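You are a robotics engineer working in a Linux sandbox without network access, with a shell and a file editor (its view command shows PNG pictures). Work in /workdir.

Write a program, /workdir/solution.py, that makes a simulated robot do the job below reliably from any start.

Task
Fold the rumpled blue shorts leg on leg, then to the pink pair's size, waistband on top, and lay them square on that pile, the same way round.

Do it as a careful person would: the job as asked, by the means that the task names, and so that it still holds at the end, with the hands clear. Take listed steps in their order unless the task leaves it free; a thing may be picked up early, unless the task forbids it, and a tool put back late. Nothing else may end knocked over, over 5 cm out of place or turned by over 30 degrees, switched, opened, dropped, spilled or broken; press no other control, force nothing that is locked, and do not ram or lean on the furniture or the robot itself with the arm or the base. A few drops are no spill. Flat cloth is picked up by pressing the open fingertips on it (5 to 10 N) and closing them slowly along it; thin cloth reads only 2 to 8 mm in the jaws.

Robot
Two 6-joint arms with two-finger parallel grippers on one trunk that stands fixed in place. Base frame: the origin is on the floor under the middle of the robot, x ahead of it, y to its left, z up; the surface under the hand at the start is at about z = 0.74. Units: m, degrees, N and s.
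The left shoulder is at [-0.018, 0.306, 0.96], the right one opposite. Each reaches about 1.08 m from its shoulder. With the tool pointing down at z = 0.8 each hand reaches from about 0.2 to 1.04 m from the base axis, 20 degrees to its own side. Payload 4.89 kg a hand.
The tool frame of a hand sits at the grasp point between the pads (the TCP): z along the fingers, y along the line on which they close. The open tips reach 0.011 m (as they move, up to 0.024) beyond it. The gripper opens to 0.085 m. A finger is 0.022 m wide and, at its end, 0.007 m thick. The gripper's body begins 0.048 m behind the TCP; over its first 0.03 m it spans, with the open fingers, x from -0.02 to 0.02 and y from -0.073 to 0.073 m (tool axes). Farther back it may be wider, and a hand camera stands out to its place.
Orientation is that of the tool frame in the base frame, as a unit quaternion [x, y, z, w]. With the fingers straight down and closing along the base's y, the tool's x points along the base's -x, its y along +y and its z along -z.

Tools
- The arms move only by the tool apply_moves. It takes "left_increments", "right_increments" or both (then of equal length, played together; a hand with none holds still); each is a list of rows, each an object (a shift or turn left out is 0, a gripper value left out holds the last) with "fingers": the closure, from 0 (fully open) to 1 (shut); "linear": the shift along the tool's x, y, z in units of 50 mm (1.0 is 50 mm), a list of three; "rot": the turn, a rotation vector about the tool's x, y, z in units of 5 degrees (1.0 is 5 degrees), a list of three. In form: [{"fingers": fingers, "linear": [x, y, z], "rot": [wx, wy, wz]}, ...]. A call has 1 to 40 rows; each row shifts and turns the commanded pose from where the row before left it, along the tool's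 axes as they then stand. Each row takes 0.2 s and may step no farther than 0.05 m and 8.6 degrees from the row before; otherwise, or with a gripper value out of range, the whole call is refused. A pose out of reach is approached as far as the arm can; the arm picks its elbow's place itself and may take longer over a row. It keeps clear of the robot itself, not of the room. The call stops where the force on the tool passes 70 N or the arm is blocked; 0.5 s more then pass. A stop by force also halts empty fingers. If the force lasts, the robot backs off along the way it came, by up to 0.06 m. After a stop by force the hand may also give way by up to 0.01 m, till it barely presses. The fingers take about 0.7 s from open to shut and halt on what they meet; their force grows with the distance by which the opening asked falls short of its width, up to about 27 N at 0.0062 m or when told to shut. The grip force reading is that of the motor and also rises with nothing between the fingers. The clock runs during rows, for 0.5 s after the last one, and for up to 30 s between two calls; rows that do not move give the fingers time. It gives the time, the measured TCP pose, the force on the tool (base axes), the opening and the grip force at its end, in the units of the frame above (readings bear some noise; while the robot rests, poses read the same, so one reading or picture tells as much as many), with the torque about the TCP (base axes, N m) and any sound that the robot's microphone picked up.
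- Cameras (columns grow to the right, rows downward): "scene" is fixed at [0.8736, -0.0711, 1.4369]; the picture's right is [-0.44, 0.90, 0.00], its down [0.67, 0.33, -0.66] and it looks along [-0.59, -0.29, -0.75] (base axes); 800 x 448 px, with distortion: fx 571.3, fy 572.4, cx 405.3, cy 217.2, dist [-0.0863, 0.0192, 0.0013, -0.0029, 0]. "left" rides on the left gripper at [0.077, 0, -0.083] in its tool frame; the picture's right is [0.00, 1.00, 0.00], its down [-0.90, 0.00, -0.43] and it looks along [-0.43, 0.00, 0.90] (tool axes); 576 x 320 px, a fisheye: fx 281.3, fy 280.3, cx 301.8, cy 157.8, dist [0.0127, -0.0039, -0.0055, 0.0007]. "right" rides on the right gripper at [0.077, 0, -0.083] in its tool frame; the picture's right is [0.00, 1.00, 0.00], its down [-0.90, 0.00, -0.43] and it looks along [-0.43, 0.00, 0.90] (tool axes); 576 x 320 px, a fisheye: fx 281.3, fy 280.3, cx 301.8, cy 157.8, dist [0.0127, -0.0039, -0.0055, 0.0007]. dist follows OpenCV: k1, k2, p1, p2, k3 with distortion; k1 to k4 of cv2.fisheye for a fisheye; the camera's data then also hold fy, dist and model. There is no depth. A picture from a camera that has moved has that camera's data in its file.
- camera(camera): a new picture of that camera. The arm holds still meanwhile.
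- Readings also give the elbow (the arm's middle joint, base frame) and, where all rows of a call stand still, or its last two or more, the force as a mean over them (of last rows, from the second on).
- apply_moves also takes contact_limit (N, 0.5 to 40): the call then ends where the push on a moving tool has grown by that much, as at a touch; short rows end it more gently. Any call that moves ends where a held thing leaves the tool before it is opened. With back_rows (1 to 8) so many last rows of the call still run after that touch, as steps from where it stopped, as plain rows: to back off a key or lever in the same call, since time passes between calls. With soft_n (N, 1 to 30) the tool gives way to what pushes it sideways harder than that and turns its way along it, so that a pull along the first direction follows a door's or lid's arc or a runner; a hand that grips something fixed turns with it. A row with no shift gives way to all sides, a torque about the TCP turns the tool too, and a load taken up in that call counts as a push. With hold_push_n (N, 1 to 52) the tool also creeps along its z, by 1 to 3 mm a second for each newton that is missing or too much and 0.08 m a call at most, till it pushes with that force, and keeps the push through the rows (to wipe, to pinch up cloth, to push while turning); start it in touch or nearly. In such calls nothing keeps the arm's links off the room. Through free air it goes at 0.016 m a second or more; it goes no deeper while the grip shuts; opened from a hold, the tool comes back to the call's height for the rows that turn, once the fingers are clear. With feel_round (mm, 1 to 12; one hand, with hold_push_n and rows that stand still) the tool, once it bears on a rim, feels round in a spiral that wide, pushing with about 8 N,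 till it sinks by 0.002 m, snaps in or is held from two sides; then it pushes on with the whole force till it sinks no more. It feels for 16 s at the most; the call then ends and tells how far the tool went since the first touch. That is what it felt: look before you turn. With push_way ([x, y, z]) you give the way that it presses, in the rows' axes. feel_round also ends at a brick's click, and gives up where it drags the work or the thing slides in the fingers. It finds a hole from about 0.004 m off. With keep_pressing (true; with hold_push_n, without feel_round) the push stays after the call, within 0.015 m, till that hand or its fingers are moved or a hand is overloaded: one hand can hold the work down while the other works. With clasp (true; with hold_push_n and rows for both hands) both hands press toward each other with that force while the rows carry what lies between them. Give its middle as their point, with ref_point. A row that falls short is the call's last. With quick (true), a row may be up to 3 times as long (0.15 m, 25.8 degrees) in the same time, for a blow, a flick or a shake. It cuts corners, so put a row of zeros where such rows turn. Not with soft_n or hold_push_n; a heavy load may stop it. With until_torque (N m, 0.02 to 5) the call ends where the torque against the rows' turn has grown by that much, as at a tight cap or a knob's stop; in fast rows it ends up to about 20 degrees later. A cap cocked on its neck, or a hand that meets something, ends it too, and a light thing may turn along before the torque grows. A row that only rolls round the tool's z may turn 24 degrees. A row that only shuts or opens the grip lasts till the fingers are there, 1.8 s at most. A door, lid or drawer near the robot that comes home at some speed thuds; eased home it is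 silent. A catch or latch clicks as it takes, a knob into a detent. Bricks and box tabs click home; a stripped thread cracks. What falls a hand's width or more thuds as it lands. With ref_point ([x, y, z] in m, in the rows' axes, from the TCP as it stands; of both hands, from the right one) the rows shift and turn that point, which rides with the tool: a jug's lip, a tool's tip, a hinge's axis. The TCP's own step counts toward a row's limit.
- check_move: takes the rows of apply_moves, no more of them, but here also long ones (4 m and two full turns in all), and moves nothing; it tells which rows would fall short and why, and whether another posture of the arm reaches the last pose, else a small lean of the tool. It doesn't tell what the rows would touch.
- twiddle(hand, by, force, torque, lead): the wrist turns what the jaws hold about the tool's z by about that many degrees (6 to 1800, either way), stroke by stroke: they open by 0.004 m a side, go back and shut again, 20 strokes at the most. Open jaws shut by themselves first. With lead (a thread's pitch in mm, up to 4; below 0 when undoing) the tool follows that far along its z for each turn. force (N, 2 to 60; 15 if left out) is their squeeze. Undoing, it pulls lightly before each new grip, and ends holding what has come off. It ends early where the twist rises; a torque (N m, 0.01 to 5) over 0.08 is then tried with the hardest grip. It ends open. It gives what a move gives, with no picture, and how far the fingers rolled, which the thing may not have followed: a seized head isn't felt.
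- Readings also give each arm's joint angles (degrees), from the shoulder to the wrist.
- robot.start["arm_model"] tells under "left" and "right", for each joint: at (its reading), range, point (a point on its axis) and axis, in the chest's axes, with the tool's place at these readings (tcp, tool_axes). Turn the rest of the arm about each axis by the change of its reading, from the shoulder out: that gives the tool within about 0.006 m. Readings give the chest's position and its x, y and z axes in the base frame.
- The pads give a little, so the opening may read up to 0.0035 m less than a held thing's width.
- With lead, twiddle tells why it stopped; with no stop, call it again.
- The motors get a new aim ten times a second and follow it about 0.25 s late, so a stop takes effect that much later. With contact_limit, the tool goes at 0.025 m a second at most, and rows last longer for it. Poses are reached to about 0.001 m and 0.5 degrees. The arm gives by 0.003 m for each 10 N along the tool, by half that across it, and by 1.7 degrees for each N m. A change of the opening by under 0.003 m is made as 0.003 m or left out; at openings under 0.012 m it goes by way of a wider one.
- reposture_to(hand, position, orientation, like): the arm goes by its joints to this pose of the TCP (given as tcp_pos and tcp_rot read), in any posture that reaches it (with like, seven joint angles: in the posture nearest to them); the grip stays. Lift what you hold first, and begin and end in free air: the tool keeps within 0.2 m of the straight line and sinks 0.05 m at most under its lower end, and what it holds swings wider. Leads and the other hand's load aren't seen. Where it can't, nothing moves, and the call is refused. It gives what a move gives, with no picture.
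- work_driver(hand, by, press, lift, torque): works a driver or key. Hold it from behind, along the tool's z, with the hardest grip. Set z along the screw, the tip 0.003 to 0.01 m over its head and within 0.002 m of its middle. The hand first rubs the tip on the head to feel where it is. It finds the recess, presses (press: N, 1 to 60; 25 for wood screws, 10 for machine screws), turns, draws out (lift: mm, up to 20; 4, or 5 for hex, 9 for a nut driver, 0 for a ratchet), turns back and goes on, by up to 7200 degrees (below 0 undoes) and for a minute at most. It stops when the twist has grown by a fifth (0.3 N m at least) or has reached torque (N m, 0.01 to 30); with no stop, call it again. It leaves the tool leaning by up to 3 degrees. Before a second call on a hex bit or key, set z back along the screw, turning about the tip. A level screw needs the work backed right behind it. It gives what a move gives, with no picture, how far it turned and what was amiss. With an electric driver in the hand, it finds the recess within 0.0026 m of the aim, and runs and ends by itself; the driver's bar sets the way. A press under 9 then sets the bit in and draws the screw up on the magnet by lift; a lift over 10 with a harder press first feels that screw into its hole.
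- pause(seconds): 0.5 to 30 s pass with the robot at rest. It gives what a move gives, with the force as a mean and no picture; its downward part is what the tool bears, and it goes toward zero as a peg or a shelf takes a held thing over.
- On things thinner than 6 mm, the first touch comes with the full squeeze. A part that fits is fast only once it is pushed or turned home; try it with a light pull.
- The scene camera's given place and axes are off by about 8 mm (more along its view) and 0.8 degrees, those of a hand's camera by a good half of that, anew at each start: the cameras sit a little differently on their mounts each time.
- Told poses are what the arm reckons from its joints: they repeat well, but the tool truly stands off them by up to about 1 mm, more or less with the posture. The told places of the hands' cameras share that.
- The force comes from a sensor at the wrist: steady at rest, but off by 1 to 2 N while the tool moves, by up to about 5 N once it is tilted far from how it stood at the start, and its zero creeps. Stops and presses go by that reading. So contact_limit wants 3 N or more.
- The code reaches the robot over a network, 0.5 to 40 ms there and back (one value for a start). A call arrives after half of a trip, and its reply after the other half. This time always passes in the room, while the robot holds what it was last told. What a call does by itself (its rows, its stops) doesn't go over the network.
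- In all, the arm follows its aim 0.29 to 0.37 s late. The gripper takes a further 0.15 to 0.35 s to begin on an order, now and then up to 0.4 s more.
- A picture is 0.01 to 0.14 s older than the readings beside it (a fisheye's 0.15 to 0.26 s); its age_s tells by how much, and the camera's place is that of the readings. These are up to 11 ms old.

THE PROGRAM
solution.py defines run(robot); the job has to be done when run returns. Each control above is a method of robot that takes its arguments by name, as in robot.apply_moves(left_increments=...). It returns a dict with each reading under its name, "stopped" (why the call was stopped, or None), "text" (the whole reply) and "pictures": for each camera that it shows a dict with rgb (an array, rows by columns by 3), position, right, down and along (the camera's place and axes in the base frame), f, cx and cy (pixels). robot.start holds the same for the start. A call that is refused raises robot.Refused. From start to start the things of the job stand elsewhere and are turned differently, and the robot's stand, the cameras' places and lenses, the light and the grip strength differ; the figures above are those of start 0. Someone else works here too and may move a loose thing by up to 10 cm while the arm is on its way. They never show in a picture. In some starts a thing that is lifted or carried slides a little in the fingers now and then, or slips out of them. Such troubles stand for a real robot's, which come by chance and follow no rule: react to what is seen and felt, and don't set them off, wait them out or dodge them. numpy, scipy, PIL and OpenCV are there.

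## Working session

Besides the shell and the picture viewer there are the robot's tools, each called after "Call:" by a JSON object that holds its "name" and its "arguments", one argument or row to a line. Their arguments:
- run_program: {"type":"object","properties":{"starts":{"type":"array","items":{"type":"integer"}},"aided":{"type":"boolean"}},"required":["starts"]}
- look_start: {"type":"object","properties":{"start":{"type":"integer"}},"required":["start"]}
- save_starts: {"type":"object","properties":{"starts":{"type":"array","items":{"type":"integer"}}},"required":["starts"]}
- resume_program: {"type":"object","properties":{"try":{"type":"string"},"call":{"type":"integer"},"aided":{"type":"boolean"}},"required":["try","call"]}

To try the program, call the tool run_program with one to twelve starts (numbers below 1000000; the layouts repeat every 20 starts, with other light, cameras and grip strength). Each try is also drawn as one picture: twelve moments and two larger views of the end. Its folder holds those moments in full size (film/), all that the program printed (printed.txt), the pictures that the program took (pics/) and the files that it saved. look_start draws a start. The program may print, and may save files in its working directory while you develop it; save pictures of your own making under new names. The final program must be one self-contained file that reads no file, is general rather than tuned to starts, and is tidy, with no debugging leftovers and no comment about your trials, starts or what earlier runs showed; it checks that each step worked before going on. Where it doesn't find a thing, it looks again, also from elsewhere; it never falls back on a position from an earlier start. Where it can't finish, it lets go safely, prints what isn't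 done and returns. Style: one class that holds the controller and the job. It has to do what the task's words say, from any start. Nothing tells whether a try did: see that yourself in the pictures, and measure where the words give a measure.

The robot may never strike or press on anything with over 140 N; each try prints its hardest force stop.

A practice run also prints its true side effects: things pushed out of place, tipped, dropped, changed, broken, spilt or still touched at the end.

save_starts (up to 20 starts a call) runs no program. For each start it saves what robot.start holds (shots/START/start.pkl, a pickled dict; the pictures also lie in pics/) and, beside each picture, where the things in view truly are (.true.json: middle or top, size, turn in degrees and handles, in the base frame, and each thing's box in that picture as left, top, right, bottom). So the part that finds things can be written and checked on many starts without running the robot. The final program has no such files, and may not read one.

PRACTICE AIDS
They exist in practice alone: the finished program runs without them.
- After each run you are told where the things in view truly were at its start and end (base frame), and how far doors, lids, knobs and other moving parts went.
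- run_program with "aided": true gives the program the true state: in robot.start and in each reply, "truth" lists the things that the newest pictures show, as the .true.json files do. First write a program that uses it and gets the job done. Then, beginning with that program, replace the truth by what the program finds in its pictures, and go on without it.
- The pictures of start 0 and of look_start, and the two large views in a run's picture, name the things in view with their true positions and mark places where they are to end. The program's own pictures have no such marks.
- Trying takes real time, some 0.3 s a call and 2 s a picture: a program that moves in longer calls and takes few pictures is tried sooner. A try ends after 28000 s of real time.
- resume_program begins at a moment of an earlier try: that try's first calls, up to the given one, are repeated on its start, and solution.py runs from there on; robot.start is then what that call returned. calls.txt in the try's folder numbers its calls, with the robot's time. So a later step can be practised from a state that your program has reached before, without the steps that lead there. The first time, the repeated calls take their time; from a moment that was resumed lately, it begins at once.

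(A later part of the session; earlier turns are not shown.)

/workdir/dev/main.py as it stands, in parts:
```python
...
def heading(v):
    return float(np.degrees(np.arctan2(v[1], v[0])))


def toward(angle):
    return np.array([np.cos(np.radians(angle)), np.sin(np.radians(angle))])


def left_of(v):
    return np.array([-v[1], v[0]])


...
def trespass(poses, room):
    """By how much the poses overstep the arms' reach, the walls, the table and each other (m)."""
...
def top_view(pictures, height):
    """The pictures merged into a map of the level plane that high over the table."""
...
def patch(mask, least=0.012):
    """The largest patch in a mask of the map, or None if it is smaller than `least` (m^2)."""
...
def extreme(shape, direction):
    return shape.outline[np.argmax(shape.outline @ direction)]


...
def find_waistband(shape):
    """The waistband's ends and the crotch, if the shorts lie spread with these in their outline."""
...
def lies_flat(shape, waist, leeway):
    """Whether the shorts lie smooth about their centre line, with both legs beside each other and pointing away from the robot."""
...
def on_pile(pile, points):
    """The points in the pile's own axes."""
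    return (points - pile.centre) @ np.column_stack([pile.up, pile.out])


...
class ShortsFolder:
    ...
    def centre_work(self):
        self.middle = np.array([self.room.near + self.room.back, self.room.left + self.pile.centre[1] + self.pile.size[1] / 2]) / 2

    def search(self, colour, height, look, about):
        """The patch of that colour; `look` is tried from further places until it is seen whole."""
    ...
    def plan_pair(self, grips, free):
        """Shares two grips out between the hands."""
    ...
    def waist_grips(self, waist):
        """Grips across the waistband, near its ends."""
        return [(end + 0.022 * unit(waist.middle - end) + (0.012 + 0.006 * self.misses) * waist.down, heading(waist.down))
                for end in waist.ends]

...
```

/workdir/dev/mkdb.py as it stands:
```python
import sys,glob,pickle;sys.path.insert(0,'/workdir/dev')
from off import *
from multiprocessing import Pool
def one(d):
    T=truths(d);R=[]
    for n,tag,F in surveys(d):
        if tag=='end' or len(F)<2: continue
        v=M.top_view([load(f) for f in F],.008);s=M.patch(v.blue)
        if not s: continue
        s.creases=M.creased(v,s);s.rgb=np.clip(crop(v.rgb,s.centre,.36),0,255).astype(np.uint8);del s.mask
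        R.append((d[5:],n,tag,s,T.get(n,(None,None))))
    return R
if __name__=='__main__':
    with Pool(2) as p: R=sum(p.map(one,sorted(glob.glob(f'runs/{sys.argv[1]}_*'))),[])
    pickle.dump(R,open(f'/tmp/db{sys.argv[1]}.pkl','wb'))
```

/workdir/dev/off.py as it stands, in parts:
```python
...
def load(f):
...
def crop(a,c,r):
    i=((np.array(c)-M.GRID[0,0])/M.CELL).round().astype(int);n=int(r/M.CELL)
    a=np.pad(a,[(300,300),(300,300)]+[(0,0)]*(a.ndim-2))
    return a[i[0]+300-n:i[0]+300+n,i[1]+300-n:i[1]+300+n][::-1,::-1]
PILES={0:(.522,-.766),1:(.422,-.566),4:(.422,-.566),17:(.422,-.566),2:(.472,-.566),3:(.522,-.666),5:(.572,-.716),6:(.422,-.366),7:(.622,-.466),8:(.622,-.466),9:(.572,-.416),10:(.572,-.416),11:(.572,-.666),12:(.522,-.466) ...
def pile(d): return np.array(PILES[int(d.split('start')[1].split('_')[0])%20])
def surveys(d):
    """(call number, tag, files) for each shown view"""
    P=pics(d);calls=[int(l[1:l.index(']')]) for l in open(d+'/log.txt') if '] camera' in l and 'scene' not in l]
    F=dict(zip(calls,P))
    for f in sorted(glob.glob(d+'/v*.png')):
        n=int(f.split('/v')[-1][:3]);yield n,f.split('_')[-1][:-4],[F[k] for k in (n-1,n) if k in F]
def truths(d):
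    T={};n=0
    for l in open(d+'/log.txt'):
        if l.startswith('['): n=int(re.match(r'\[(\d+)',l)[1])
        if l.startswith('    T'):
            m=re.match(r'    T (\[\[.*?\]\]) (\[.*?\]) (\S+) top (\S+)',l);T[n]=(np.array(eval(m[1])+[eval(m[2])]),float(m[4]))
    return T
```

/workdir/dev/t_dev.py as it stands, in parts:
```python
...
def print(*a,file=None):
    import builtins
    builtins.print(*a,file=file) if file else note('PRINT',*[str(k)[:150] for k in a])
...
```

View /workdir/dev/m1.png

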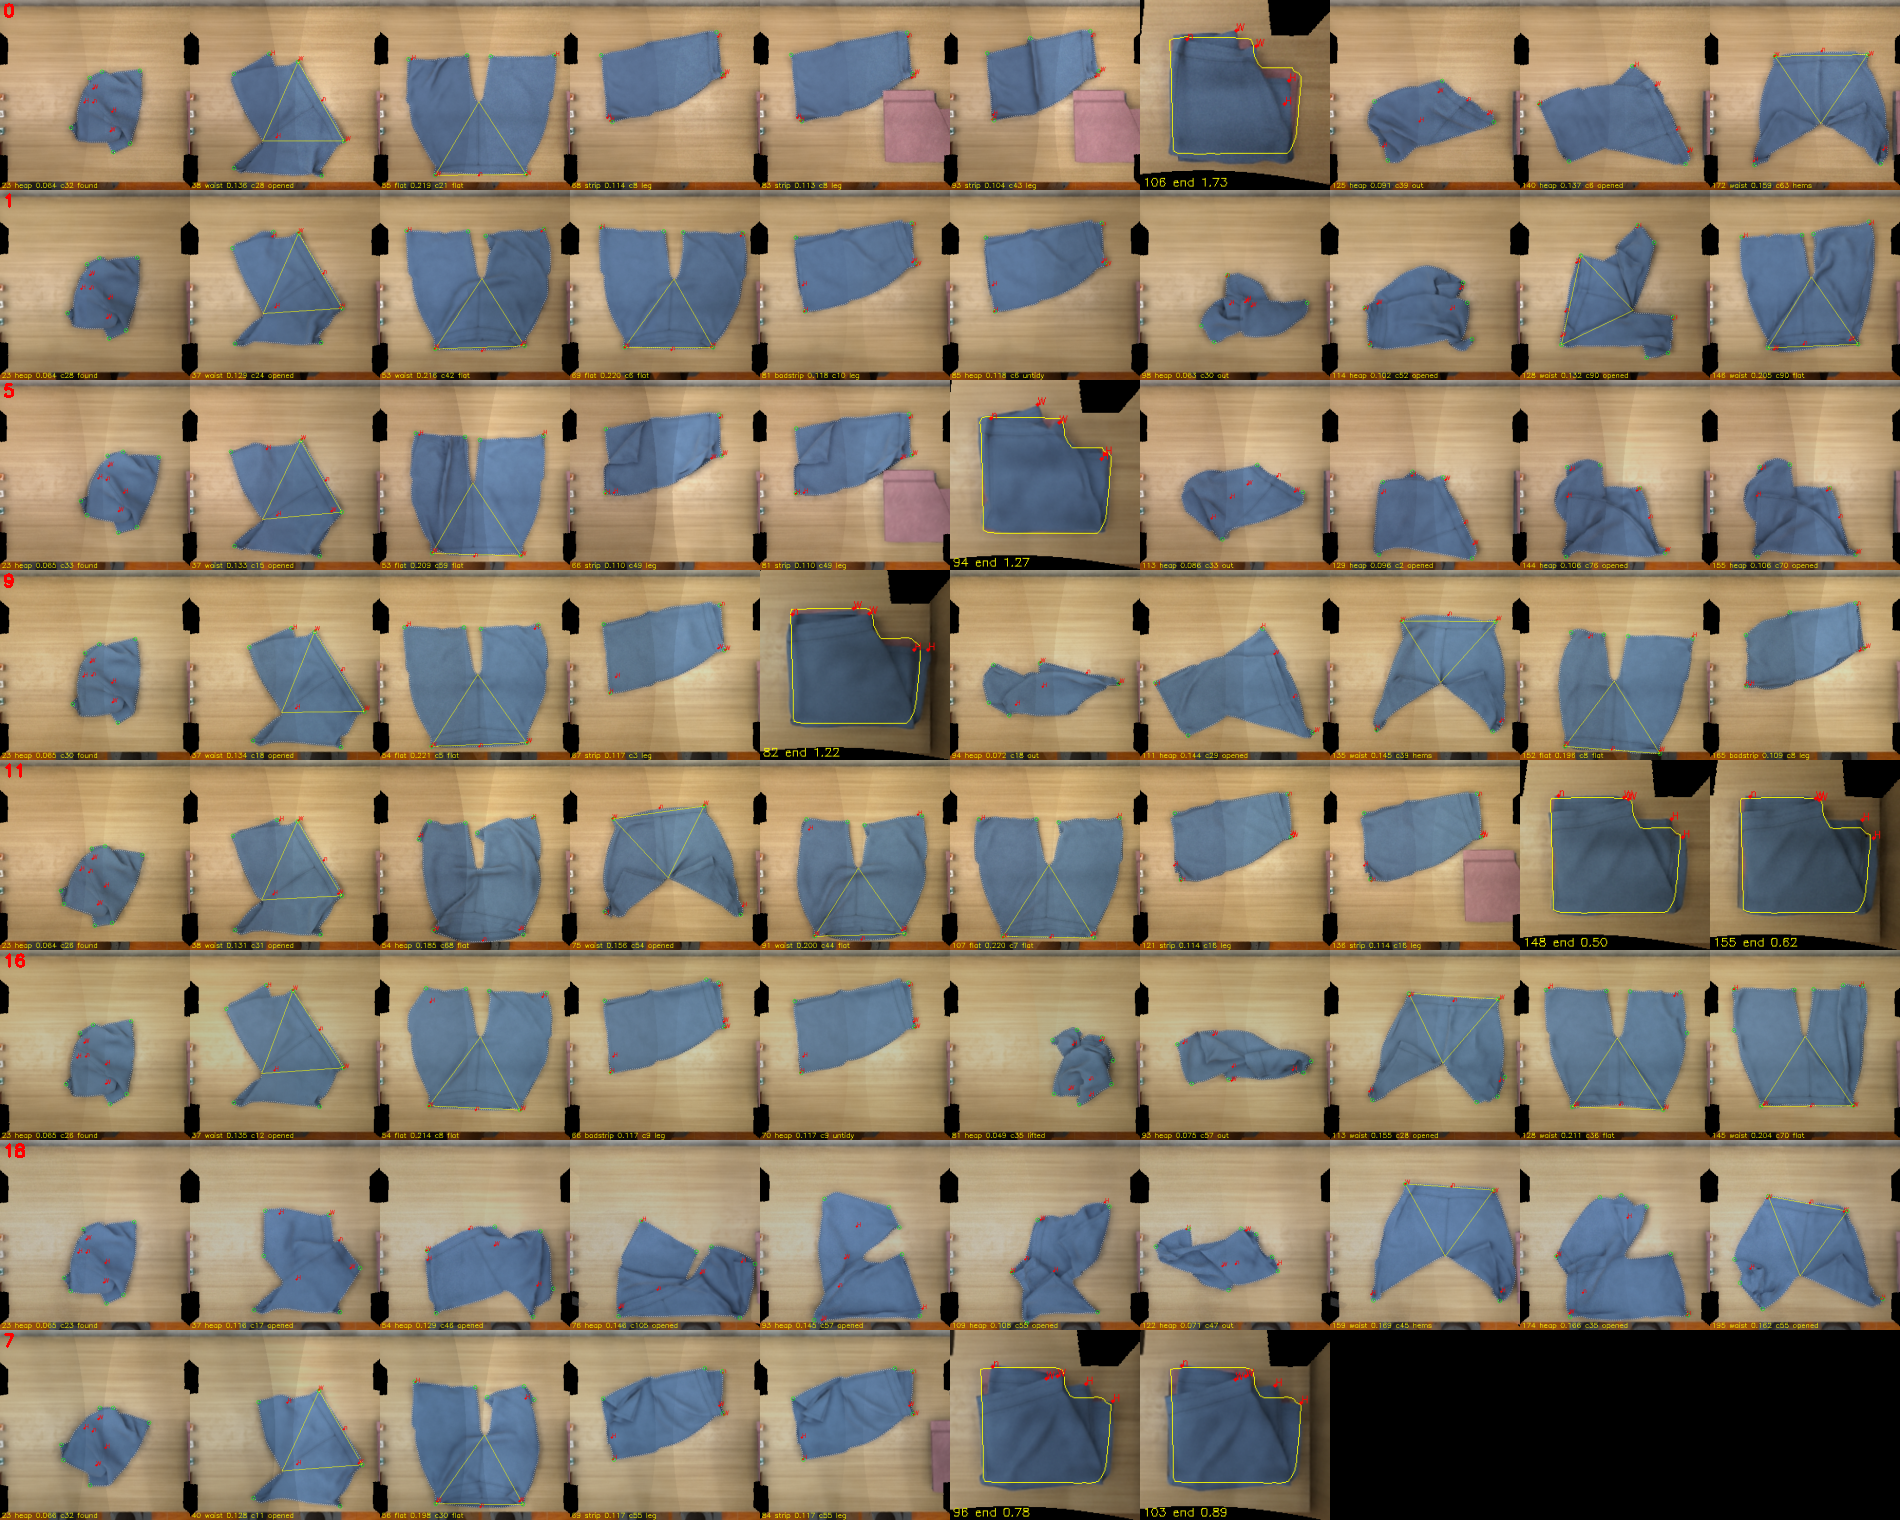

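```bash
cd /workdir && cat > dev/sp.py <<'E'
import sys,pickle,re;sys.path.insert(0,'/workdir/dev')
from off import *
np.set_printoptions(linewidth=200,suppress=True)
for run in sys.argv[1:]:
  R=pickle.load(open(f'/tmp/db{run}.pkl','rb'));prev=None
  for d,n,tag,s,T in R:
    if 'strip' in tag:
        shape=s;axis=np.linalg.eigh(np.cov(shape.points.T))[1][:,1];axis*=-np.sign(np.sum(((shape.points-shape.centre)@axis)**3))
        wi,wo,hi,ho=(M.extreme(shape,a*axis+b*M.left_of(axis)) for a,b in ((-1,-.9),(-1,.7),(1,-.8),(1,.8)))
        cr=shape.creases if np.ndim(shape.creases)==2 else np.zeros((0,2))
        D=M.distance;down=M.toward(M.heading(axis)-M.FLARE);out=M.left_of(down);al=s.outline@down;ac=s.outline@out
        fold=np.percentile(al,1)+.261;a=ac[np.abs(al-fold)<.012];inner,outer=a[a<a.mean()].mean(),a[a>a.mean()].mean()
        L=open('runs/'+d+'/log.txt').read().split(f'[{n}] camera')[1].split('STATE')[1]
        P=re.findall(r'PACKET (\S+) \S+ (\[.*?\]) size (\[.*?\])',L)
        fl=f'{prev[3].area:.3f} c{len(prev[3].creases)*.04 if np.ndim(prev[3].creases) else 0:3.0f}' if 'strip' not in prev[2] else ' '*10
        print(d[:3],d[9:].rjust(2),str(n).rjust(3),tag[:3],fl,(np.array([D(wi,wo),D(hi,ho),D(wi,hi),D(wo,ho),s.area])*1000).round().astype(int),np.sum((cr-s.centre)@axis<0),len(cr),'| fold w %.0f n %.0f H %.0f hem %.0f'%((outer-inner)*1e3,(wi@out-inner)*1e3,(ac.max()-inner)*1e3,(al.max()-fold)*1e3),*(P[0] if P else ''))
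    prev=(d,n,tag,s)
E
python3 dev/mkdb.py 031; python3 dev/mkdb.py 032;python3 dev/sp.py 031 032 034; grep -v '^    T' runs/034_start0/log.txt | sed -n '/^\[83\]/,/^\[106\]/p' | cut -c1-220
```

```text
031 20 153 str 0.217 c  7 [169 250 452 460 112] 41 50 | fold w 267 n 8 H 291 hem 197
031 20 168 str            [171 250 452 458 111] 53 55 | fold w 267 n 9 H 290 hem 198 0.56 [-0. -4.  7.  8.] [0.275 0.305]
031 22  97 bad 0.224 c  5 [108 270 439 436 106] 670 701 | fold w 272 n 0 H 291 hem 182
031 23  65 bad 0.218 c 10 [172 258 455 472 114] 331 1388 | fold w 272 n -3 H 295 hem 200
031 30  66 bad 0.220 c  5 [174 267 457 474 115] 57 840 | fold w 271 n 1 H 297 hem 208
031 33 124 str 0.218 c  6 [173 234 446 484 114] 131 137 | fold w 269 n -8 H 294 hem 211 0.93 [ 2. -4. -2. 14.] [0.268 0.31 ]
031 36 136 bad 0.222 c  6 [163 224 447 474 111] 590 590 | fold w 265 n -7 H 291 hem 207
032 20  80 bad 0.216 c 23 [169 255 456 464 112] 0 692 | fold w 267 n -8 H 287 hem 198
032 21  83 bad 0.216 c  3 [171 287 450 470 116] 163 1116 | fold w 274 n 7 H 306 hem 198
032 23  83 str 0.219 c  9 [172 265 462 474 117] 121 121 | fold w 273 n 0 H 294 hem 211
032 25  95 bad 0.185 c 41 [145 278 455 469 114] 25 214 | fold w 269 n -4 H 298 hem 220
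032 26  99 bad 0.222 c  4 [168 267 457 471 115] 69 1013 | fold w 278 n 10 H 303 hem 206
032 27  84 bad 0.202 c 12 [ 62 273 433 465 103] 680 761 | fold w 276 n 15 H 290 hem 172
032 36  99 str 0.219 c 20 [166 268 451 475 116] 51 51 | fold w 271 n -2 H 297 hem 201
034  0  68 str 0.219 c 21 [166 265 459 470 114] 66 198 | fold w 268 n -13 H 294 hem 204
034  0  83 str            [166 263 459 470 113] 69 190 | fold w 268 n -12 H 292 hem 204
034  0  93 str            [161 263 411 452 104] 268 1078 | fold w 266 n -8 H 273 hem 175 1.73 [ 20.  -0.  12. -20.] [0.304 0.284]
034  1  81 bad 0.220 c  6 [159 292 455 471 118] 121 261 | fold w 273 n -6 H 306 hem 205
034 11 121 str 0.220 c  7 [169 241 461 462 114] 127 388 | fold w 269 n -3 H 298 hem 205
034 11 136 str            [169 241 461 462 114] 128 396 | fold w 269 n -3 H 299 hem 205 0.50 [ 2.  0.  1. 13.] [0.272 0.313]
034 12  84 str 0.224 c  3 [171 257 455 476 114] 23 23 | fold w 264 n -9 H 290 hem 199 0.43 [ 2. -2.  8.  6.] [0.278 0.308]
034 16  66 bad 0.214 c  8 [172 283 449 478 117] 124 225 | fold w 269 n -6 H 301 hem 200
034  2  82 str 0.224 c  2 [171 261 455 478 117] 38 38 | fold w 268 n -11 H 298 hem 201 0.78 [ 4.  4.  0. 16.] [0.274 0.324]
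034  3  69 str 0.209 c  5 [182 259 458 460 113] 44 181 | fold w 266 n -11 H 294 hem 203
034  3  84 str            [182 262 458 459 113] 71 199 | fold w 266 n -10 H 294 hem 202 0.63 [-2.  4.  6.  2.] [0.272 0.306]
034  5  66 str 0.209 c 59 [162 252 446 474 110] 374 1246 | fold w 269 n 5 H 289 hem 206
034  5  81 str            [162 250 446 475 110] 387 1218 | fold w 269 n 5 H 289 hem 206 1.27 [-4.  0. 22. -4.] [0.288 0.3  ]
034  6  68 str 0.211 c 17 [151 248 468 485 114] 79 86 | fold w 260 n -6 H 286 hem 210 0.53 [ 4.  4.  6. -2.] [0.278 0.304]
034  7  69 str 0.198 c 29 [168 240 477 462 117] 189 1372 | fold w 270 n 7 H 296 hem 219
034  7  84 str            [168 234 482 464 117] 203 1375 | fold w 269 n 7 H 295 hem 220 0.78 [14.  8.  6.  4.] [0.288 0.314]
034  9  67 str 0.221 c  4 [175 269 458 477 117] 86 86 | fold w 267 n -2 H 298 hem 203 1.22 [10.  6. -6. 22.] [0.27  0.328]
034  9 165 bad 0.196 c  8 [179 200 446 483 109] 137 212 | fold w 262 n -10 H 286 hem 213
[83] camera camera=right
  # STATE leg on leg -> strip t 161 area 0.113 creases 8 [116, 104, 91, 119] None
[84 t=165 r=786] left=12 right=12 quick=True | l [0.808, -0.201, 0.864] F[0.1, -1.0, -0.4] w65.2 g0 | r [0.603, -0.224, 0.864] F[0.7, -0.3, 1.3] w65.2 g0
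[85 t=166 r=793] left=5 right=5 | l [0.807, -0.202, 0.764] F[0.5, -1.2, 0.4] w65.2 g0 | r [0.604, -0.225, 0.765] F[0.9, -0.5, 3.9] w65.2 g0
[86 t=168 r=807] left=4 hold_push_n=7 | l [0.81, -0.203, 0.763] F[-1.4, -0.6, 5.6] w65.9 g2
[87 t=179 r=915] left=18 right=18 | l [0.807, -0.202, 0.784] F[0.1, -1.2, -1.1] w9.7 g24 | r [0.6, -0.225, 0.789] F[0.7, -0.4, 0.9] w3.6 g26
  # PRINT Setback: a pinch caught too little cloth
[88 t=181 r=924] left=1 right=1 | l [0.807, -0.203, 0.784] F[0.7, -1.0, -0.9] w51.5 g0 | r [0.6, -0.225, 0.789] F[0.7, -0.6, 1.3] w50.4 g0
[89 t=183 r=925] left=3 right=3 | l [0.806, -0.201, 0.884] F[0.1, -1.3, -0.4] w51.5 g0 | r [0.6, -0.225, 0.889] F[1.1, -0.5, 1.2] w50.4 g0
[90 t=186 r=928] left=12 right=12 quick=True | l [0.59, -0.024, 1.18] F[0.5, -0.3, -0.4] w85.3 g0 | r [0.592, -0.488, 1.18] F[0.5, -0.4, 0.2] w85.3 g0
[91 t=187 r=929] seconds=0.5
[92] camera camera=left
[93] camera camera=right
  # STATE leg on leg -> strip t 187 area 0.104 creases 43 [117, 110, 116, 96, 95] None
[94 t=192 r=936] left=12 right=12 quick=True | l [0.796, -0.183, 0.865] F[0.5, -1.1, -0.6] w65.2 g0 | r [0.606, -0.217, 0.863] F[0.7, -0.5, 1.3] w65.2 g0
[95 t=193 r=942] left=5 right=5 | l [0.796, -0.183, 0.764] F[0.8, -0.7, 1.5] w65.5 g1 | r [0.606, -0.216, 0.765] F[0.5, -0.7, 3.6] w65.5 g1
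[96 t=195 r=952] left=4 hold_push_n=7 | l [0.796, -0.182, 0.763] F[-0.8, -1.6, 6.4] w65.9 g1
[97 t=201 r=1020] left=18 right=18 | l [0.795, -0.182, 0.784] F[-0.8, -1.7, -0.9] w11.2 g20 | r [0.603, -0.216, 0.789] F[2.0, 0.1, 1.0] w7.2 g22
[98 t=208 r=1094] left=29 right=29 | l [0.682, -0.397, 1.082] F[0.7, -8.6, -4.0] w9.4 g25 | r [0.692, -0.604, 1.09] F[-0.3, 5.9, -0.1] w6.8 g21
[99 t=212 r=1143] left=18 right=18 | l [0.412, -0.411, 0.817] F[4.2, -10.3, 4.8] w9.4 g25 | r [0.413, -0.61, 0.812] F[3.0, 9.4, 6.6] w7.6 g22
[100 t=213 r=1155] left=1 right=1 | l [0.412, -0.413, 0.816] F[3.6, -1.8, 4.9] w9.4 g25 | r [0.413, -0.609, 0.812] F[2.5, 1.6, 6.7] w7.2 g22
[101 t=216 r=1187] left=1 right=1 | l [0.413, -0.414, 0.818] F[0.4, 0.2, -0.4] w50.4 g0 | r [0.414, -0.608, 0.815] F[0.4, -0.4, -0.4] w49.7 g0
[102 t=218 r=1195] left=3 right=3 | l [0.412, -0.413, 0.912] F[0.1, -0.6, -0.5] w50.4 g0 | r [0.412, -0.607, 0.91] F[0.3, -0.2, -0.7] w49.7 g0
[103 t=220 r=1200] left=10 quick=True | l [0.45, 0.299, 1.164] F[0.4, -0.1, -0.4] w85.3 g0
[104 t=224 r=1203] right=10 quick=True | r [0.578, -0.449, 1.139] F[-0.3, 0.3, -0.6] w85.3 g0
[105 t=225 r=1204] seconds=0.5
[106] camera camera=right
```

```bash
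cd /workdir && cat > /tmp/a.py <<'E'
import sys,pickle,re;sys.path.insert(0,'/workdir/dev')
from off import *
for run in ('031','032','034'):
  for d,n,tag,s,T in pickle.load(open(f'/tmp/db{run}.pkl','rb')):
    if 'strip' in tag:
        axis=np.linalg.eigh(np.cov(s.points.T))[1][:,1];axis*=-np.sign(np.sum(((s.points-s.centre)@axis)**3))
        o=[]
        for dl in (0,2,4):
            down=M.toward(M.heading(axis)-M.FLARE+dl);out=M.left_of(down);al=s.outline@down;ac=s.outline@out
            fold=np.percentile(al,1)+.261;a=ac[np.abs(al-fold)<.012];inner=a[a<a.mean()].mean()
            o.append('n%4.0f I%4.0f H%4.0f'%((ac[al<fold-.18].min()-inner)*1e3,(ac[al>fold+.13].min()-inner)*1e3,(ac.max()-inner)*1e3))
        print(d,n,tag[:3],*o,sep=' | ')
# smoothness of packets
import glob
ims=[]
for d in sorted(glob.glob('runs/03[14]_*')):
    for n,tag,F in surveys(d):
        if tag!='end': continue
        v=M.top_view([load(F[-1])],.042);s=M.patch(v.blue)
        lo=s.outline[:,0].min();le=s.outline[:,1].max()
        G=M.GRID;m=(G[...,0]>lo+.04)&(G[...,0]<lo+.18)&(G[...,1]<le-.04)&(G[...,1]>le-.18)
        g=np.log(v.rgb.sum(2)+15);b=cv2.GaussianBlur(g,(0,0),2.5)-cv2.GaussianBlur(g,(0,0),8)
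        print(d,n,'%.4f %.4f'%(b[m].std(),np.ptp(b[m])))
        ims.append(np.clip(128+crop(b,s.centre,.19)*1500,0,255).astype(np.uint8))
ims+=[ims[0]*0]*(-len(ims)%8)
cv2.imwrite('dev/m1.png',np.vstack([np.hstack(ims[i:i+8]) for i in range(0,len(ims),8)]))
E
python3 /tmp/a.py; grep -v '^    T' runs/034_start18/log.txt | sed -n '/^\[150/,/^\[163/p' | cut -c1-200
```

```text
031_start20 | 153 | str | n -11 I  25 H 291 | n  -4 I  20 H 286 | n   2 I  15 H 281
031_start20 | 168 | str | n  -9 I  24 H 290 | n  -3 I  19 H 285 | n   3 I  14 H 281
031_start22 | 97 | bad | n  -8 I  10 H 291 | n  -2 I   6 H 287 | n   4 I   0 H 284
031_start23 | 65 | bad | n -10 I  22 H 295 | n  -3 I  18 H 292 | n   5 I  12 H 288
031_start30 | 66 | bad | n  -9 I  19 H 297 | n  -2 I  14 H 291 | n   5 I  10 H 286
031_start33 | 124 | str | n -11 I  31 H 294 | n  -4 I  27 H 290 | n   2 I  21 H 284
031_start36 | 136 | bad | n -15 I  29 H 291 | n  -8 I  26 H 287 | n  -1 I  22 H 283
032_start20 | 80 | bad | n -14 I  19 H 287 | n  -7 I  14 H 284 | n   1 I  10 H 280
032_start21 | 83 | bad | n  -5 I  16 H 306 | n   2 I  11 H 300 | n   9 I   5 H 294
032_start23 | 83 | str | n -12 I  20 H 294 | n  -5 I  15 H 288 | n   2 I  11 H 286
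032_start25 | 95 | bad | n -11 I  17 H 298 | n  -4 I  11 H 292 | n   3 I   5 H 285
032_start26 | 99 | bad | n  -3 I  22 H 303 | n   4 I  18 H 298 | n  12 I  14 H 294
032_start27 | 84 | bad | n   2 I  11 H 290 | n   8 I   6 H 286 | n  14 I   0 H 282
032_start36 | 99 | str | n -17 I  23 H 297 | n  -9 I  20 H 292 | n  -1 I  15 H 288
034_start0 | 68 | str | n -18 I  22 H 294 | n -10 I  18 H 287 | n  -3 I  13 H 280
034_start0 | 83 | str | n -17 I  22 H 292 | n  -9 I  17 H 286 | n  -2 I  12 H 280
034_start0 | 93 | str | n -16 I   7 H 273 | n -11 I  -0 H 270 | n  -3 I  -5 H 269
034_start1 | 81 | bad | n -19 I  13 H 306 | n -11 I   7 H 300 | n  -4 I   1 H 294
034_start11 | 121 | str | n -11 I  21 H 298 | n  -3 I  16 H 294 | n   4 I  12 H 289
034_start11 | 136 | str | n -10 I  21 H 299 | n  -3 I  18 H 294 | n   5 I  13 H 290
034_start12 | 84 | str | n -19 I  19 H 290 | n -11 I  14 H 284 | n  -4 I   9 H 280
034_start16 | 66 | bad | n -23 I  13 H 301 | n -15 I  10 H 295 | n  -7 I   5 H 288
034_start2 | 82 | str | n -24 I  13 H 298 | n -17 I   7 H 291 | n  -9 I   1 H 285
034_start3 | 69 | str | n -16 I  20 H 294 | n  -9 I  16 H 289 | n  -1 I  12 H 285
034_start3 | 84 | str | n -17 I  20 H 294 | n  -9 I  16 H 289 | n  -1 I  11 H 284
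034_start5 | 66 | str | n  -4 I  19 H 289 | n   3 I  14 H 284 | n   9 I   9 H 280
034_start5 | 81 | str | n  -4 I  20 H 289 | n   2 I  15 H 284 | n   9 I  10 H 280
034_start6 | 68 | str | n -23 I  20 H 286 | n -15 I  16 H 281 | n  -8 I  11 H 277
034_start7 | 69 | str | n -13 I  22 H 296 | n  -6 I  17 H 289 | n   1 I  14 H 284
034_start7 | 84 | str | n -13 I  21 H 295 | n  -6 I  17 H 289 | n   1 I  14 H 284
034_start9 | 67 | str | n -17 I  20 H 298 | n  -9 I  15 H 292 | n  -1 I  11 H 285
034_start9 | 165 | bad | n -12 I  30 H 286 | n  -4 I  27 H 283 | n   3 I  24 H 278
runs/031_start20 181 0.0187 0.1061
runs/031_start20 188 0.0182 0.1051
runs/031_start33 140 0.0114 0.0884
runs/034_start0 106 0.0131 0.0796
runs/034_start11 148 0.0224 0.1255
runs/034_start11 155 0.0235 0.1230
runs/034_start12 99 0.0136 0.0695
runs/034_start2 98 0.0160 0.1457
runs/034_start3 97 0.0159 0.0914
runs/034_start3 104 0.0134 0.0945
runs/034_start5 94 0.0194 0.0954
runs/034_start6 83 0.0152 0.0802
runs/034_start7 96 0.0335 0.1746
runs/034_start7 103 0.0316 0.1795
runs/034_start9 82 0.0158 0.0910
[150 t=308 r=1648] left=1 right=1 | l [0.607, 0.234, 0.777] F[0.4, -0.6, -0.3] w45.6 g0 | r [0.607, -0.231, 0.775] F[0.0, 0.1, 0.4] w45.2 g0
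[151 t=309 r=1652] left=3 right=3 | l [0.609, 0.234, 0.876] F[-0.2, 0.7, 0.2] w45.6 g0 | r [0.608, -0.23, 0.875] F[-0.6, 0.1, 0.1] w45.2 g0
  # taut 0.648
[152 t=311 r=1656] left=10 right=10 quick=True | l [0.792, 0.277, 1.18] F[0.3, -0.3, -0.1] w85.3 g0 | r [0.793, -0.189, 1.18] F[-0.4, 0.7, 0.4] w85.3 g0
[153 t=312 r=1657] seconds=0.5
[154] camera camera=left
[155] camera camera=right
[156 t=314 r=1661] left=3 right=3 quick=True | l [0.933, 0.13, 1.178] F[1.0, 0.4, 0.5] w85.3 g0 | r [0.934, -0.339, 1.178] F[-1.6, 0.5, 0.5] w85.3 g0
[157 t=315 r=1661] seconds=0.5
[158] camera camera=left
[159] camera camera=right
  # STATE opened by the hems -> waist t 315 area 0.169 creases 45 [138, 103, 87, 113] [0.345 0.27  0.006]
[160 t=321 r=1668] left=10 right=10 quick=True | l [1.015, 0.112, 0.867] F[1.5, 0.8, 0.5] w40.1 g0 | r [0.611, 0.23, 0.869] F[0.3, 0.9, 0.3] w39.4 g0
[161 t=324 r=1676] left=5 right=5 | l [1.013, 0.113, 0.768] F[1.2, 0.2, 0.5] w40.1 g0 | r [0.61, 0.232, 0.768] F[0.6, 0.9, 0.7] w40.1 g0
[162 t=325 r=1682] left=4 right=4 hold_push_n=7 | l [1.016, 0.112, 0.767] F[-0.2, 0.1, 6.8] w40.1 g1 | r [0.61, 0.234, 0.766] F[0.4, 0.2, 6.8] w40.1 g2
[163 t=336 r=1731] left=15 right=15 | l [1.015, 0.112, 0.784] F[1.0, 0.3, -0.8] w4.1 g43 | r [0.609, 0.234, 0.783] F[1.0, 0.6, -0.3] w4.1 g6
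```

View /workdir/dev/m1.png

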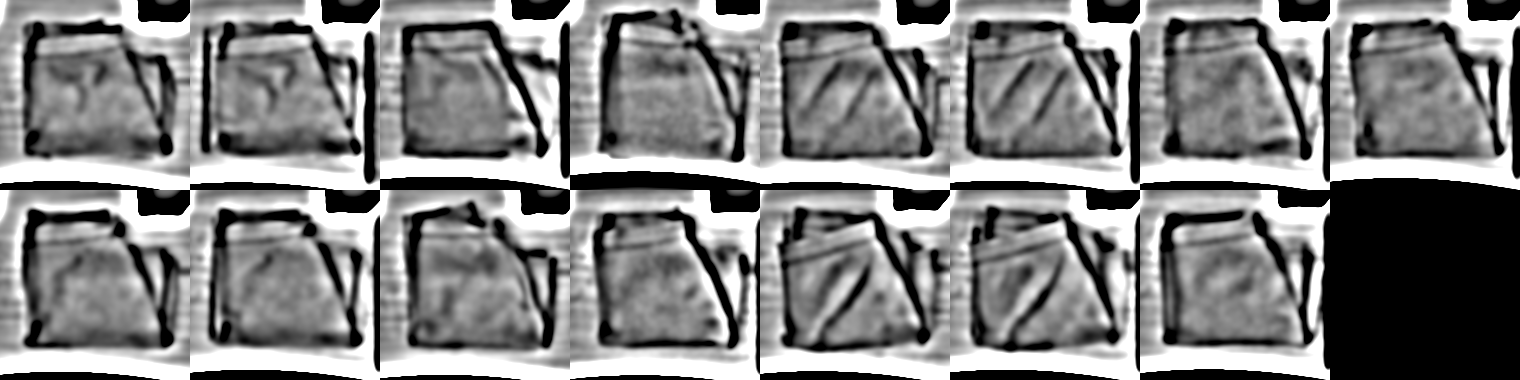

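```bash
cd /workdir && cat > dev/pk.py <<'E'
"""edge profile of each packet against the pink outline (mm beyond)"""
import sys,pickle,re;sys.path.insert(0,'/workdir/dev')
from off import *
print(' '*17,'left near/mid/far | far left/mid/right | near l/m/r | right near/mid/far | hem | ripple | top  WW  HH')
for d in sorted(sum([glob.glob(f'runs/{r}_*') for r in sys.argv[1:]],[])):
    log=open(d+'/log.txt').read();T=truths(d);last=-99
    for n,tag,F in surveys(d):
        if tag!='end': continue
        if n-last<9: continue
        last=n
        m=re.findall(r'seen pile \[(.*?)\] \[(.*?)\] (\S+)',log.split(f'[{n}] camera')[0])[-1]
        up=M.toward(float(m[2]));pile=NS(centre=np.array(m[0].split(),float),size=np.array(m[1].split(),float),up=up,out=-M.left_of(up))
        v=M.top_view([load(F[-1])],.042);s=M.patch(v.blue);o=M.on_pile(pile,s.outline);h=pile.size/2
        e=lambda ax,sg,ats:' '.join('%3.0f'%(1e3*(np.max(sg*o[np.abs(o[:,1-ax]-a)<.01,ax],initial=0)-h[ax])) for a in ats)
        G=M.on_pile(pile,M.GRID)+h;k=(np.abs(G-.11)<.07).all(-1)
        g=np.log(v.rgb.sum(2)+15);b=cv2.GaussianBlur(g,(0,0),2.5)-cv2.GaussianBlur(g,(0,0),8)
        t=T.get(n)
        print(d[5:].replace('start','').ljust(8),str(n).rjust(4),re.search(r'PACKET (\S+)',log.split(f'[{n}] camera')[1])[1],e(1,-1,(-.11,0,.1)),'|',e(0,1,(-.11,-.06,-.01)),'|',e(0,-1,(-.11,0,.09)),'|',e(1,1,(-.11,-.03,.03)),'|',e(0,1,(.1,)),'| %.3f'%b[k].std(),*(['|',t[1],((t[0][2]-t[0][3])[:2]*1e3).round(),((t[0][0]-t[0][1])[:2]*1e3).round()] if t else []))
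E
python3 dev/pk.py 031 034
cat > /tmp/a.py <<'E'
import sys,pickle,re;sys.path.insert(0,'/workdir/dev')
from off import *
R={(d,n):s for d,n,tag,s,T in pickle.load(open(f'/tmp/db034.pkl','rb'))}
s=R['034_start18',159];w=M.find_waistband(s);print(w.ends)
for lay,c in PILES.items():
    c=np.array(c);j=M.ShortsFolder(NS(start={}));j.room=NS(near=c[0]-.222,back=c[0]+.46,side=c[1]-.171,left=c[1]+.84);j.pile=NS(centre=c,size=np.array([.27,.3]),up=np.array([1,0]),out=np.array([0,-1]))
    j.centre_work();y=np.clip(0,j.middle[1]-.045,j.middle[1]+.03);end=max(j.room.near+.105,.35);o=[]
    for dx in (.04,.02,0,-.02,-.04,-.06,-.08):
        g=[(xy+[end-.605+dx,y],a) for xy,a in j.waist_grips(w)]
        p=j.plan_pair(g,30);o.append('%3.0f/%2.0f'%(1e3*M.trespass(p,j.room).max(),max(np.linalg.norm(q[4:]) for q in p.values())))
    if c[0]>.55: print(lay,c,round(end,3),*o)
E
python3 /tmp/a.py
```

```text
                  left near/mid/far | far left/mid/right | near l/m/r | right near/mid/far | hem | ripple | top  WW  HH
031_20    181 0.56 -11 -11  -6 |  -0  -1   5 |  -2  -3  -8 |  -2   7   4 | -63 | 0.019 | 0.815 [-21. -38.] [32. 26.]
031_33    140 0.93  -8  -8  -4 | -12 -10  -4 |   2   2  -2 |  -4  10  14 | -74 | 0.011 | 0.815 [19. -5.] [-25.  25.]
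034_0     106 1.73  -2  -2  -6 |   4   6  12 |  16  20  18 | -22 -24 -26 | -98 | 0.016 | 0.818 [37. 45.] [-54.   9.]
034_11    148 0.50  -3  -9   0 |   0  -0   1 |   2  -1  -2 |   3  13  12 | -54 | 0.023 | 0.812 [-4. -9.] [43. 26.]
034_12     99 0.43  -2 -12  -4 |   6   6   6 |  -2  -2  -2 |  -8   4   2 | -86 | 0.014 | 0.812 [-13.   0.] [27. 17.]
034_2      98 0.78 -10  -4   2 |  -6  -2   0 |   2  -2  -2 |   2  10  16 | -88 | 0.013 | 0.809 [ -9. -30.] [-5. 39.]
034_3      97 0.63  -2   2   2 |   4   2   4 |  -6  -4  -4 |  -8   2   2 | -68 | 0.015 | 0.81 [-17. -18.] [16. 28.]
034_5      94 1.27  -6  -8   0 |   6  12  22 |  -4  -6  -4 | -10  -6  -4 | -74 | 0.019 | 0.812 [43. 49.] [-11.   9.]
034_6      83 0.53  -6  -2   2 |  -8  -4   2 |  -0  -0  -2 | -14  -6  -2 | -80 | 0.016 | 0.813 [-25.  -9.] [33.  0.]
034_7      96 0.78   0   0 -18 |   6  -4  -8 |  10   8  -0 |  -4   2   2 | -42 | 0.033 | 0.816 [  5. -27.] [40. 61.]
034_9      82 1.22   0   4   2 | -14 -10  -6 |   8   4   6 |   2  14  22 | -88 | 0.016 | 0.809 [-11. -36.] [ 0. 33.]
(array([ 1.016, -0.224]), array([1.042, 0.12 ]))
5 [ 0.572 -0.716] 0.455   0/32   0/24   0/16   0/24   0/16   0/ 8   0/ 0
7 [ 0.622 -0.466] 0.505   0/24   0/16   0/16   0/ 0   0/ 0   0/ 0   0/ 0
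8 [ 0.622 -0.466] 0.505   0/24   0/16   0/16   0/ 0   0/ 0   0/ 0   0/ 0
9 [ 0.572 -0.416] 0.455   0/ 0   0/ 0   0/ 0   0/ 0   0/ 0   0/ 0   0/ 0
10 [ 0.572 -0.416] 0.455   0/ 0   0/ 0   0/ 0   0/ 0   0/ 0   0/ 0   0/ 0
11 [ 0.572 -0.666] 0.455   0/24   0/16   0/24   0/ 8   0/ 0   0/ 0   0/ 0
18 [ 0.722 -0.466] 0.605  62/32  43/32  23/32   3/32   0/32   0/24   0/16
```

```bash
cd /workdir && python3 - <<'E'
import json,glob
for f in glob.glob('shots/6/pics/*.true.json')[:3]:
    d=json.load(open(f));d=d if isinstance(d,list) else d.get('things',d)
    for o in d:
        if 'shorts' in o['name']: print(f[-20:],o)
E
grep -v '^    T' runs/034_start5/log.txt | grep -B6 -A6 'force on t' | cut -c1-330 | head -30; grep -v '^    T' runs/034_start16/log.txt | grep -B9 -A1 'slipped' | cut -c1-230 | head -30
```

```text
/000_scene.true.json {'name': 'blue shorts', 'centre': [0.515, 0.039, 0.762], 'corners': [[0.659, 0.08, 0.748], [0.457, 0.19, 0.754], [0.369, -0.024, 0.743], [0.665, -0.106, 0.747]], 'top_z': 0.816, 'own_corners': [[0.511, 0.02, 0.741], [0.554, 0.125, 0.741], [0.436, 0.031, 0.778], [0.606, 0.088, 0.741]], 'lies_open': 0.28, 'neck': [0.552, 0.091, 0.741], 'box': [386, 230, 490, 299]}
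/000_scene.true.json {'name': 'folded pink shorts', 'centre': [0.422, -0.366, 0.764], 'size': [0.317, 0.278, 0.016], 'yaw': -89.0, 'tilt': 0, 'foot_top_z': [0.756, 0.772], 'box': [462, 156, 565, 205]}
/000_scene.true.json {'name': 'folded grey shorts', 'centre': [0.404, -0.381, 0.748], 'size': [0.317, 0.278, 0.016], 'yaw': -91.0, 'tilt': 0, 'foot_top_z': [0.737, 0.758], 'box': [554, 179, 568, 200]}
/000_right.true.json {'name': 'blue shorts', 'centre': [0.515, 0.039, 0.762], 'corners': [[0.659, 0.08, 0.748], [0.457, 0.19, 0.754], [0.369, -0.024, 0.743], [0.665, -0.106, 0.747]], 'top_z': 0.816, 'own_corners': [[0.511, 0.02, 0.741], [0.554, 0.125, 0.741], [0.436, 0.031, 0.778], [0.606, 0.088, 0.741]], 'lies_open': 0.28, 'neck': [0.552, 0.091, 0.741], 'box': [285, -116, 541, 141]}
/000_right.true.json {'name': 'folded pink shorts', 'centre': [0.422, -0.366, 0.764], 'size': [0.317, 0.278, 0.016], 'yaw': -89.0, 'tilt': 0, 'foot_top_z': [0.756, 0.772], 'box': [-13, -155, 243, 95]}
/000_right.true.json {'name': 'folded grey shorts', 'centre': [0.404, -0.381, 0.748], 'size': [0.317, 0.278, 0.016], 'yaw': -91.0, 'tilt': 0, 'foot_top_z': [0.737, 0.758], 'box': [140, -145, 235, 55]}
s/000_left.true.json {'name': 'blue shorts', 'centre': [0.515, 0.039, 0.762], 'corners': [[0.659, 0.08, 0.748], [0.457, 0.19, 0.754], [0.369, -0.024, 0.743], [0.665, -0.106, 0.747]], 'top_z': 0.816, 'own_corners': [[0.511, 0.02, 0.741], [0.554, 0.125, 0.741], [0.436, 0.031, 0.778], [0.606, 0.088, 0.741]], 'lies_open': 0.28, 'neck': [0.552, 0.091, 0.741], 'box': [42, -55, 205, 158]}
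s/000_left.true.json {'name': 'folded pink shorts', 'centre': [0.422, -0.366, 0.764], 'size': [0.317, 0.278, 0.016], 'yaw': -89.0, 'tilt': 0, 'foot_top_z': [0.756, 0.772], 'box': [-16, -49, 73, 118]}
s/000_left.true.json {'name': 'folded grey shorts', 'centre': [0.404, -0.381, 0.748], 'size': [0.317, 0.278, 0.016], 'yaw': -91.0, 'tilt': 0, 'foot_top_z': [0.737, 0.758], 'box': [-14, -48, 74, 117]}
[144] camera camera=right
  # STATE opened -> heap t 309 area 0.106 creases 76 [79, 122, 140, 122, 89] None
[145 t=314 r=1524] left=12 right=12 quick=True | l [0.714, -0.033, 0.866] F[0.3, 0.3, -0.2] w39.6 g0 | r [0.393, -0.381, 0.866] F[0.5, 0.3, -0.2] w40.3 g0
[146 t=315 r=1527] left=5 right=5 | l [0.714, -0.031, 0.766] F[-0.4, 1.1, 4.0] w39.9 g0 | r [0.395, -0.381, 0.766] F[0.6, 0.1, -0.5] w40.3 g0
[147 t=317 r=1533] right=4 hold_push_n=7 | r [0.395, -0.381, 0.762] F[-1.5, 0.2, 8.5] w40.9 g1
[148 t=318 r=1539] left=4 hold_push_n=7 | l [0.714, -0.031, 0.766] F[-0.7, 0.9, 6.5] w39.9 g0
[149 t=322 r=1556] left=15 right=15 | l [0.714, -0.031, 0.768] F[0.4, 0.7, 2.9] w4.0 g27 | r [0.395, -0.381, 0.765] F[0.7, 0.5, 0.1] w5.9 g14 !!stopped in row 5 (right hand): the force on the tool passed its limit at 70 N (the readings are from after the stop); the commanded pose is now the measured one
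  # PRINT Setback: stopped in row 5 (right hand): the force on the tool passed its limit at 70 N (the readings are from after the stop); the commanded pose is now the me
[150 t=324 r=1566] left=1 right=1 | l [0.714, -0.031, 0.768] F[0.5, 0.9, 0.3] w51.2 g0 | r [0.395, -0.381, 0.765] F[0.2, 0.4, -0.7] w50.8 g0
[151 t=325 r=1571] left=3 right=3 | l [0.714, -0.031, 0.867] F[0.2, 0.0, 0.0] w51.2 g0 | r [0.395, -0.381, 0.864] F[0.2, 0.6, -0.8] w50.8 g0
[152 t=328 r=1574] left=12 right=12 quick=True | l [0.641, 0.026, 1.18] F[0.6, -0.5, -0.4] w85.1 g0 | r [0.641, -0.439, 1.179] F[-0.5, 0.8, -0.3] w85.1 g0
[153 t=329 r=1574] seconds=0.5
[154] camera camera=left
[155] camera camera=right
[68 t=137 r=734] seconds=0.5
[69] camera camera=left
[70] camera camera=right
  # STATE found untidy -> heap t 137 area 0.117 creases 9 [110, 113, 104, 98] None
[71 t=141 r=741] right=9 quick=True | r [0.45, -0.575, 1.163] F[-0.5, -0.3, 0.0] w85.1 g0
[72 t=144 r=743] left=12 quick=True | l [0.467, 0.032, 0.866] F[0.6, 0.3, 0.0] w29.6 g0
[73 t=146 r=751] left=5 | l [0.468, 0.03, 0.768] F[-0.4, -0.5, 4.7] w29.6 g0
[74 t=151 r=797] left=13 | l [0.467, 0.031, 0.786] F[0.1, 0.0, -0.4] w1.3 g27
[75 t=156 r=835] left=21 | l [0.454, -0.303, 1.396] F[1.1, -0.1, -3.9] w0.8 g27
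  # PRINT Setback: the cloth slipped out of a hand
[76 t=158 r=852] left=1 right=1 | l [0.454, -0.303, 1.397] F[0.5, -1.0, -1.8] w51.2 g0 | r [0.45, -0.575, 1.163] F[-0.2, -0.2, -0.1] w51.2 g0
```

```bash
cd /workdir && cat runs/03[0-4]_*/log.txt runs/02[5-9]_*/log.txt | grep -o 'w-\?[01]\.[0-9] g[0-9]*' | cut -d' ' -f1 | sort | uniq -c | tr '\n' ' '; echo; python3 dev/mkdb.py 033; cat > /tmp/a.py <<'E'
import sys,pickle,re;sys.path.insert(0,'/workdir/dev')
from off import *
for run in ('031','032','033','034'):
  o={}
  for d,n,tag,s,T in pickle.load(open(f'/tmp/db{run}.pkl','rb')):
    w=M.find_waistband(s)
    o.setdefault(d,[]).append('%.0f/c%.0f%s'%(s.area*1e3,len(s.creases)*.04,'F' if w and M.lies_flat(s,w,1.1) else 'w' if w else 'h') if s.area>.178 else tag[0])
  for d in o: print(d,*o[d][1:])
E
python3 /tmp/a.py
```

```text
     79 w0.0       2 w0.4       1 w0.8       1 w0.9       3 w1.2       2 w1.3       2 w1.5       4 w1.6      10 w1.7      95 w1.9 
031_start20 w w w w h h w 217/c7F s s
031_start21 h h h w 182/c18w w 209/c63w w
031_start22 w 205/c31w 205/c19F 224/c5F b h h h
031_start23 w 218/c10F b h h h h w
031_start25 h h w h h h h w
031_start26 h h h h h h h h
031_start27 h h h h h h w 211/c47w
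031_start28 w 213/c57w h w 192/c28w h h h
031_start30 w 220/c5F b h h h h w
031_start33 h h h w 218/c6F s h
031_start36 h h h w 214/c26w 222/c6F b h
031_start38 h h h h h h h h
032_start20 w 216/c23F b
032_start21 w 216/c3F b
032_start22 h
032_start23 w 219/c9F s
032_start25 w 209/c21w 185/c41w b
032_start26 w 203/c31F 222/c4F b
032_start27 w 202/c12w b
032_start28 h
032_start30 w w 190/c58h
032_start33 w w h
032_start36 w 219/c39F 219/c20F s
032_start38 h
033_start0 w 210/c36F b
033_start1 w 225/c3F s
033_start12 h
033_start13 h
033_start16 h
033_start18 h
033_start2 w 226/c3F b
033_start3 w 189/c41w 192/c41w s
033_start5 w 217/c22F b
033_start6 w 210/c30w b
033_start7 w 221/c11F s
033_start9 w 224/c5F s
034_start0 w 219/c21F s s s h h w
034_start1 w 216/c42w 220/c6F b h h h w 205/c90w
034_start11 w 185/c68h w 200/c44w 220/c7F s s
034_start12 w 201/c37w 224/c3F s
034_start16 w 214/c8F b h h h w 211/c36w 204/c70w
034_start18 h h h h h h w h w
034_start2 w 208/c23w 224/c2F s
034_start3 w 209/c5F s s
034_start5 w 209/c59F s s h h h h
034_start6 w 211/c17F s
034_start7 w 198/c29F s s
034_start9 w 221/c4F s h h w 196/c8F b
```

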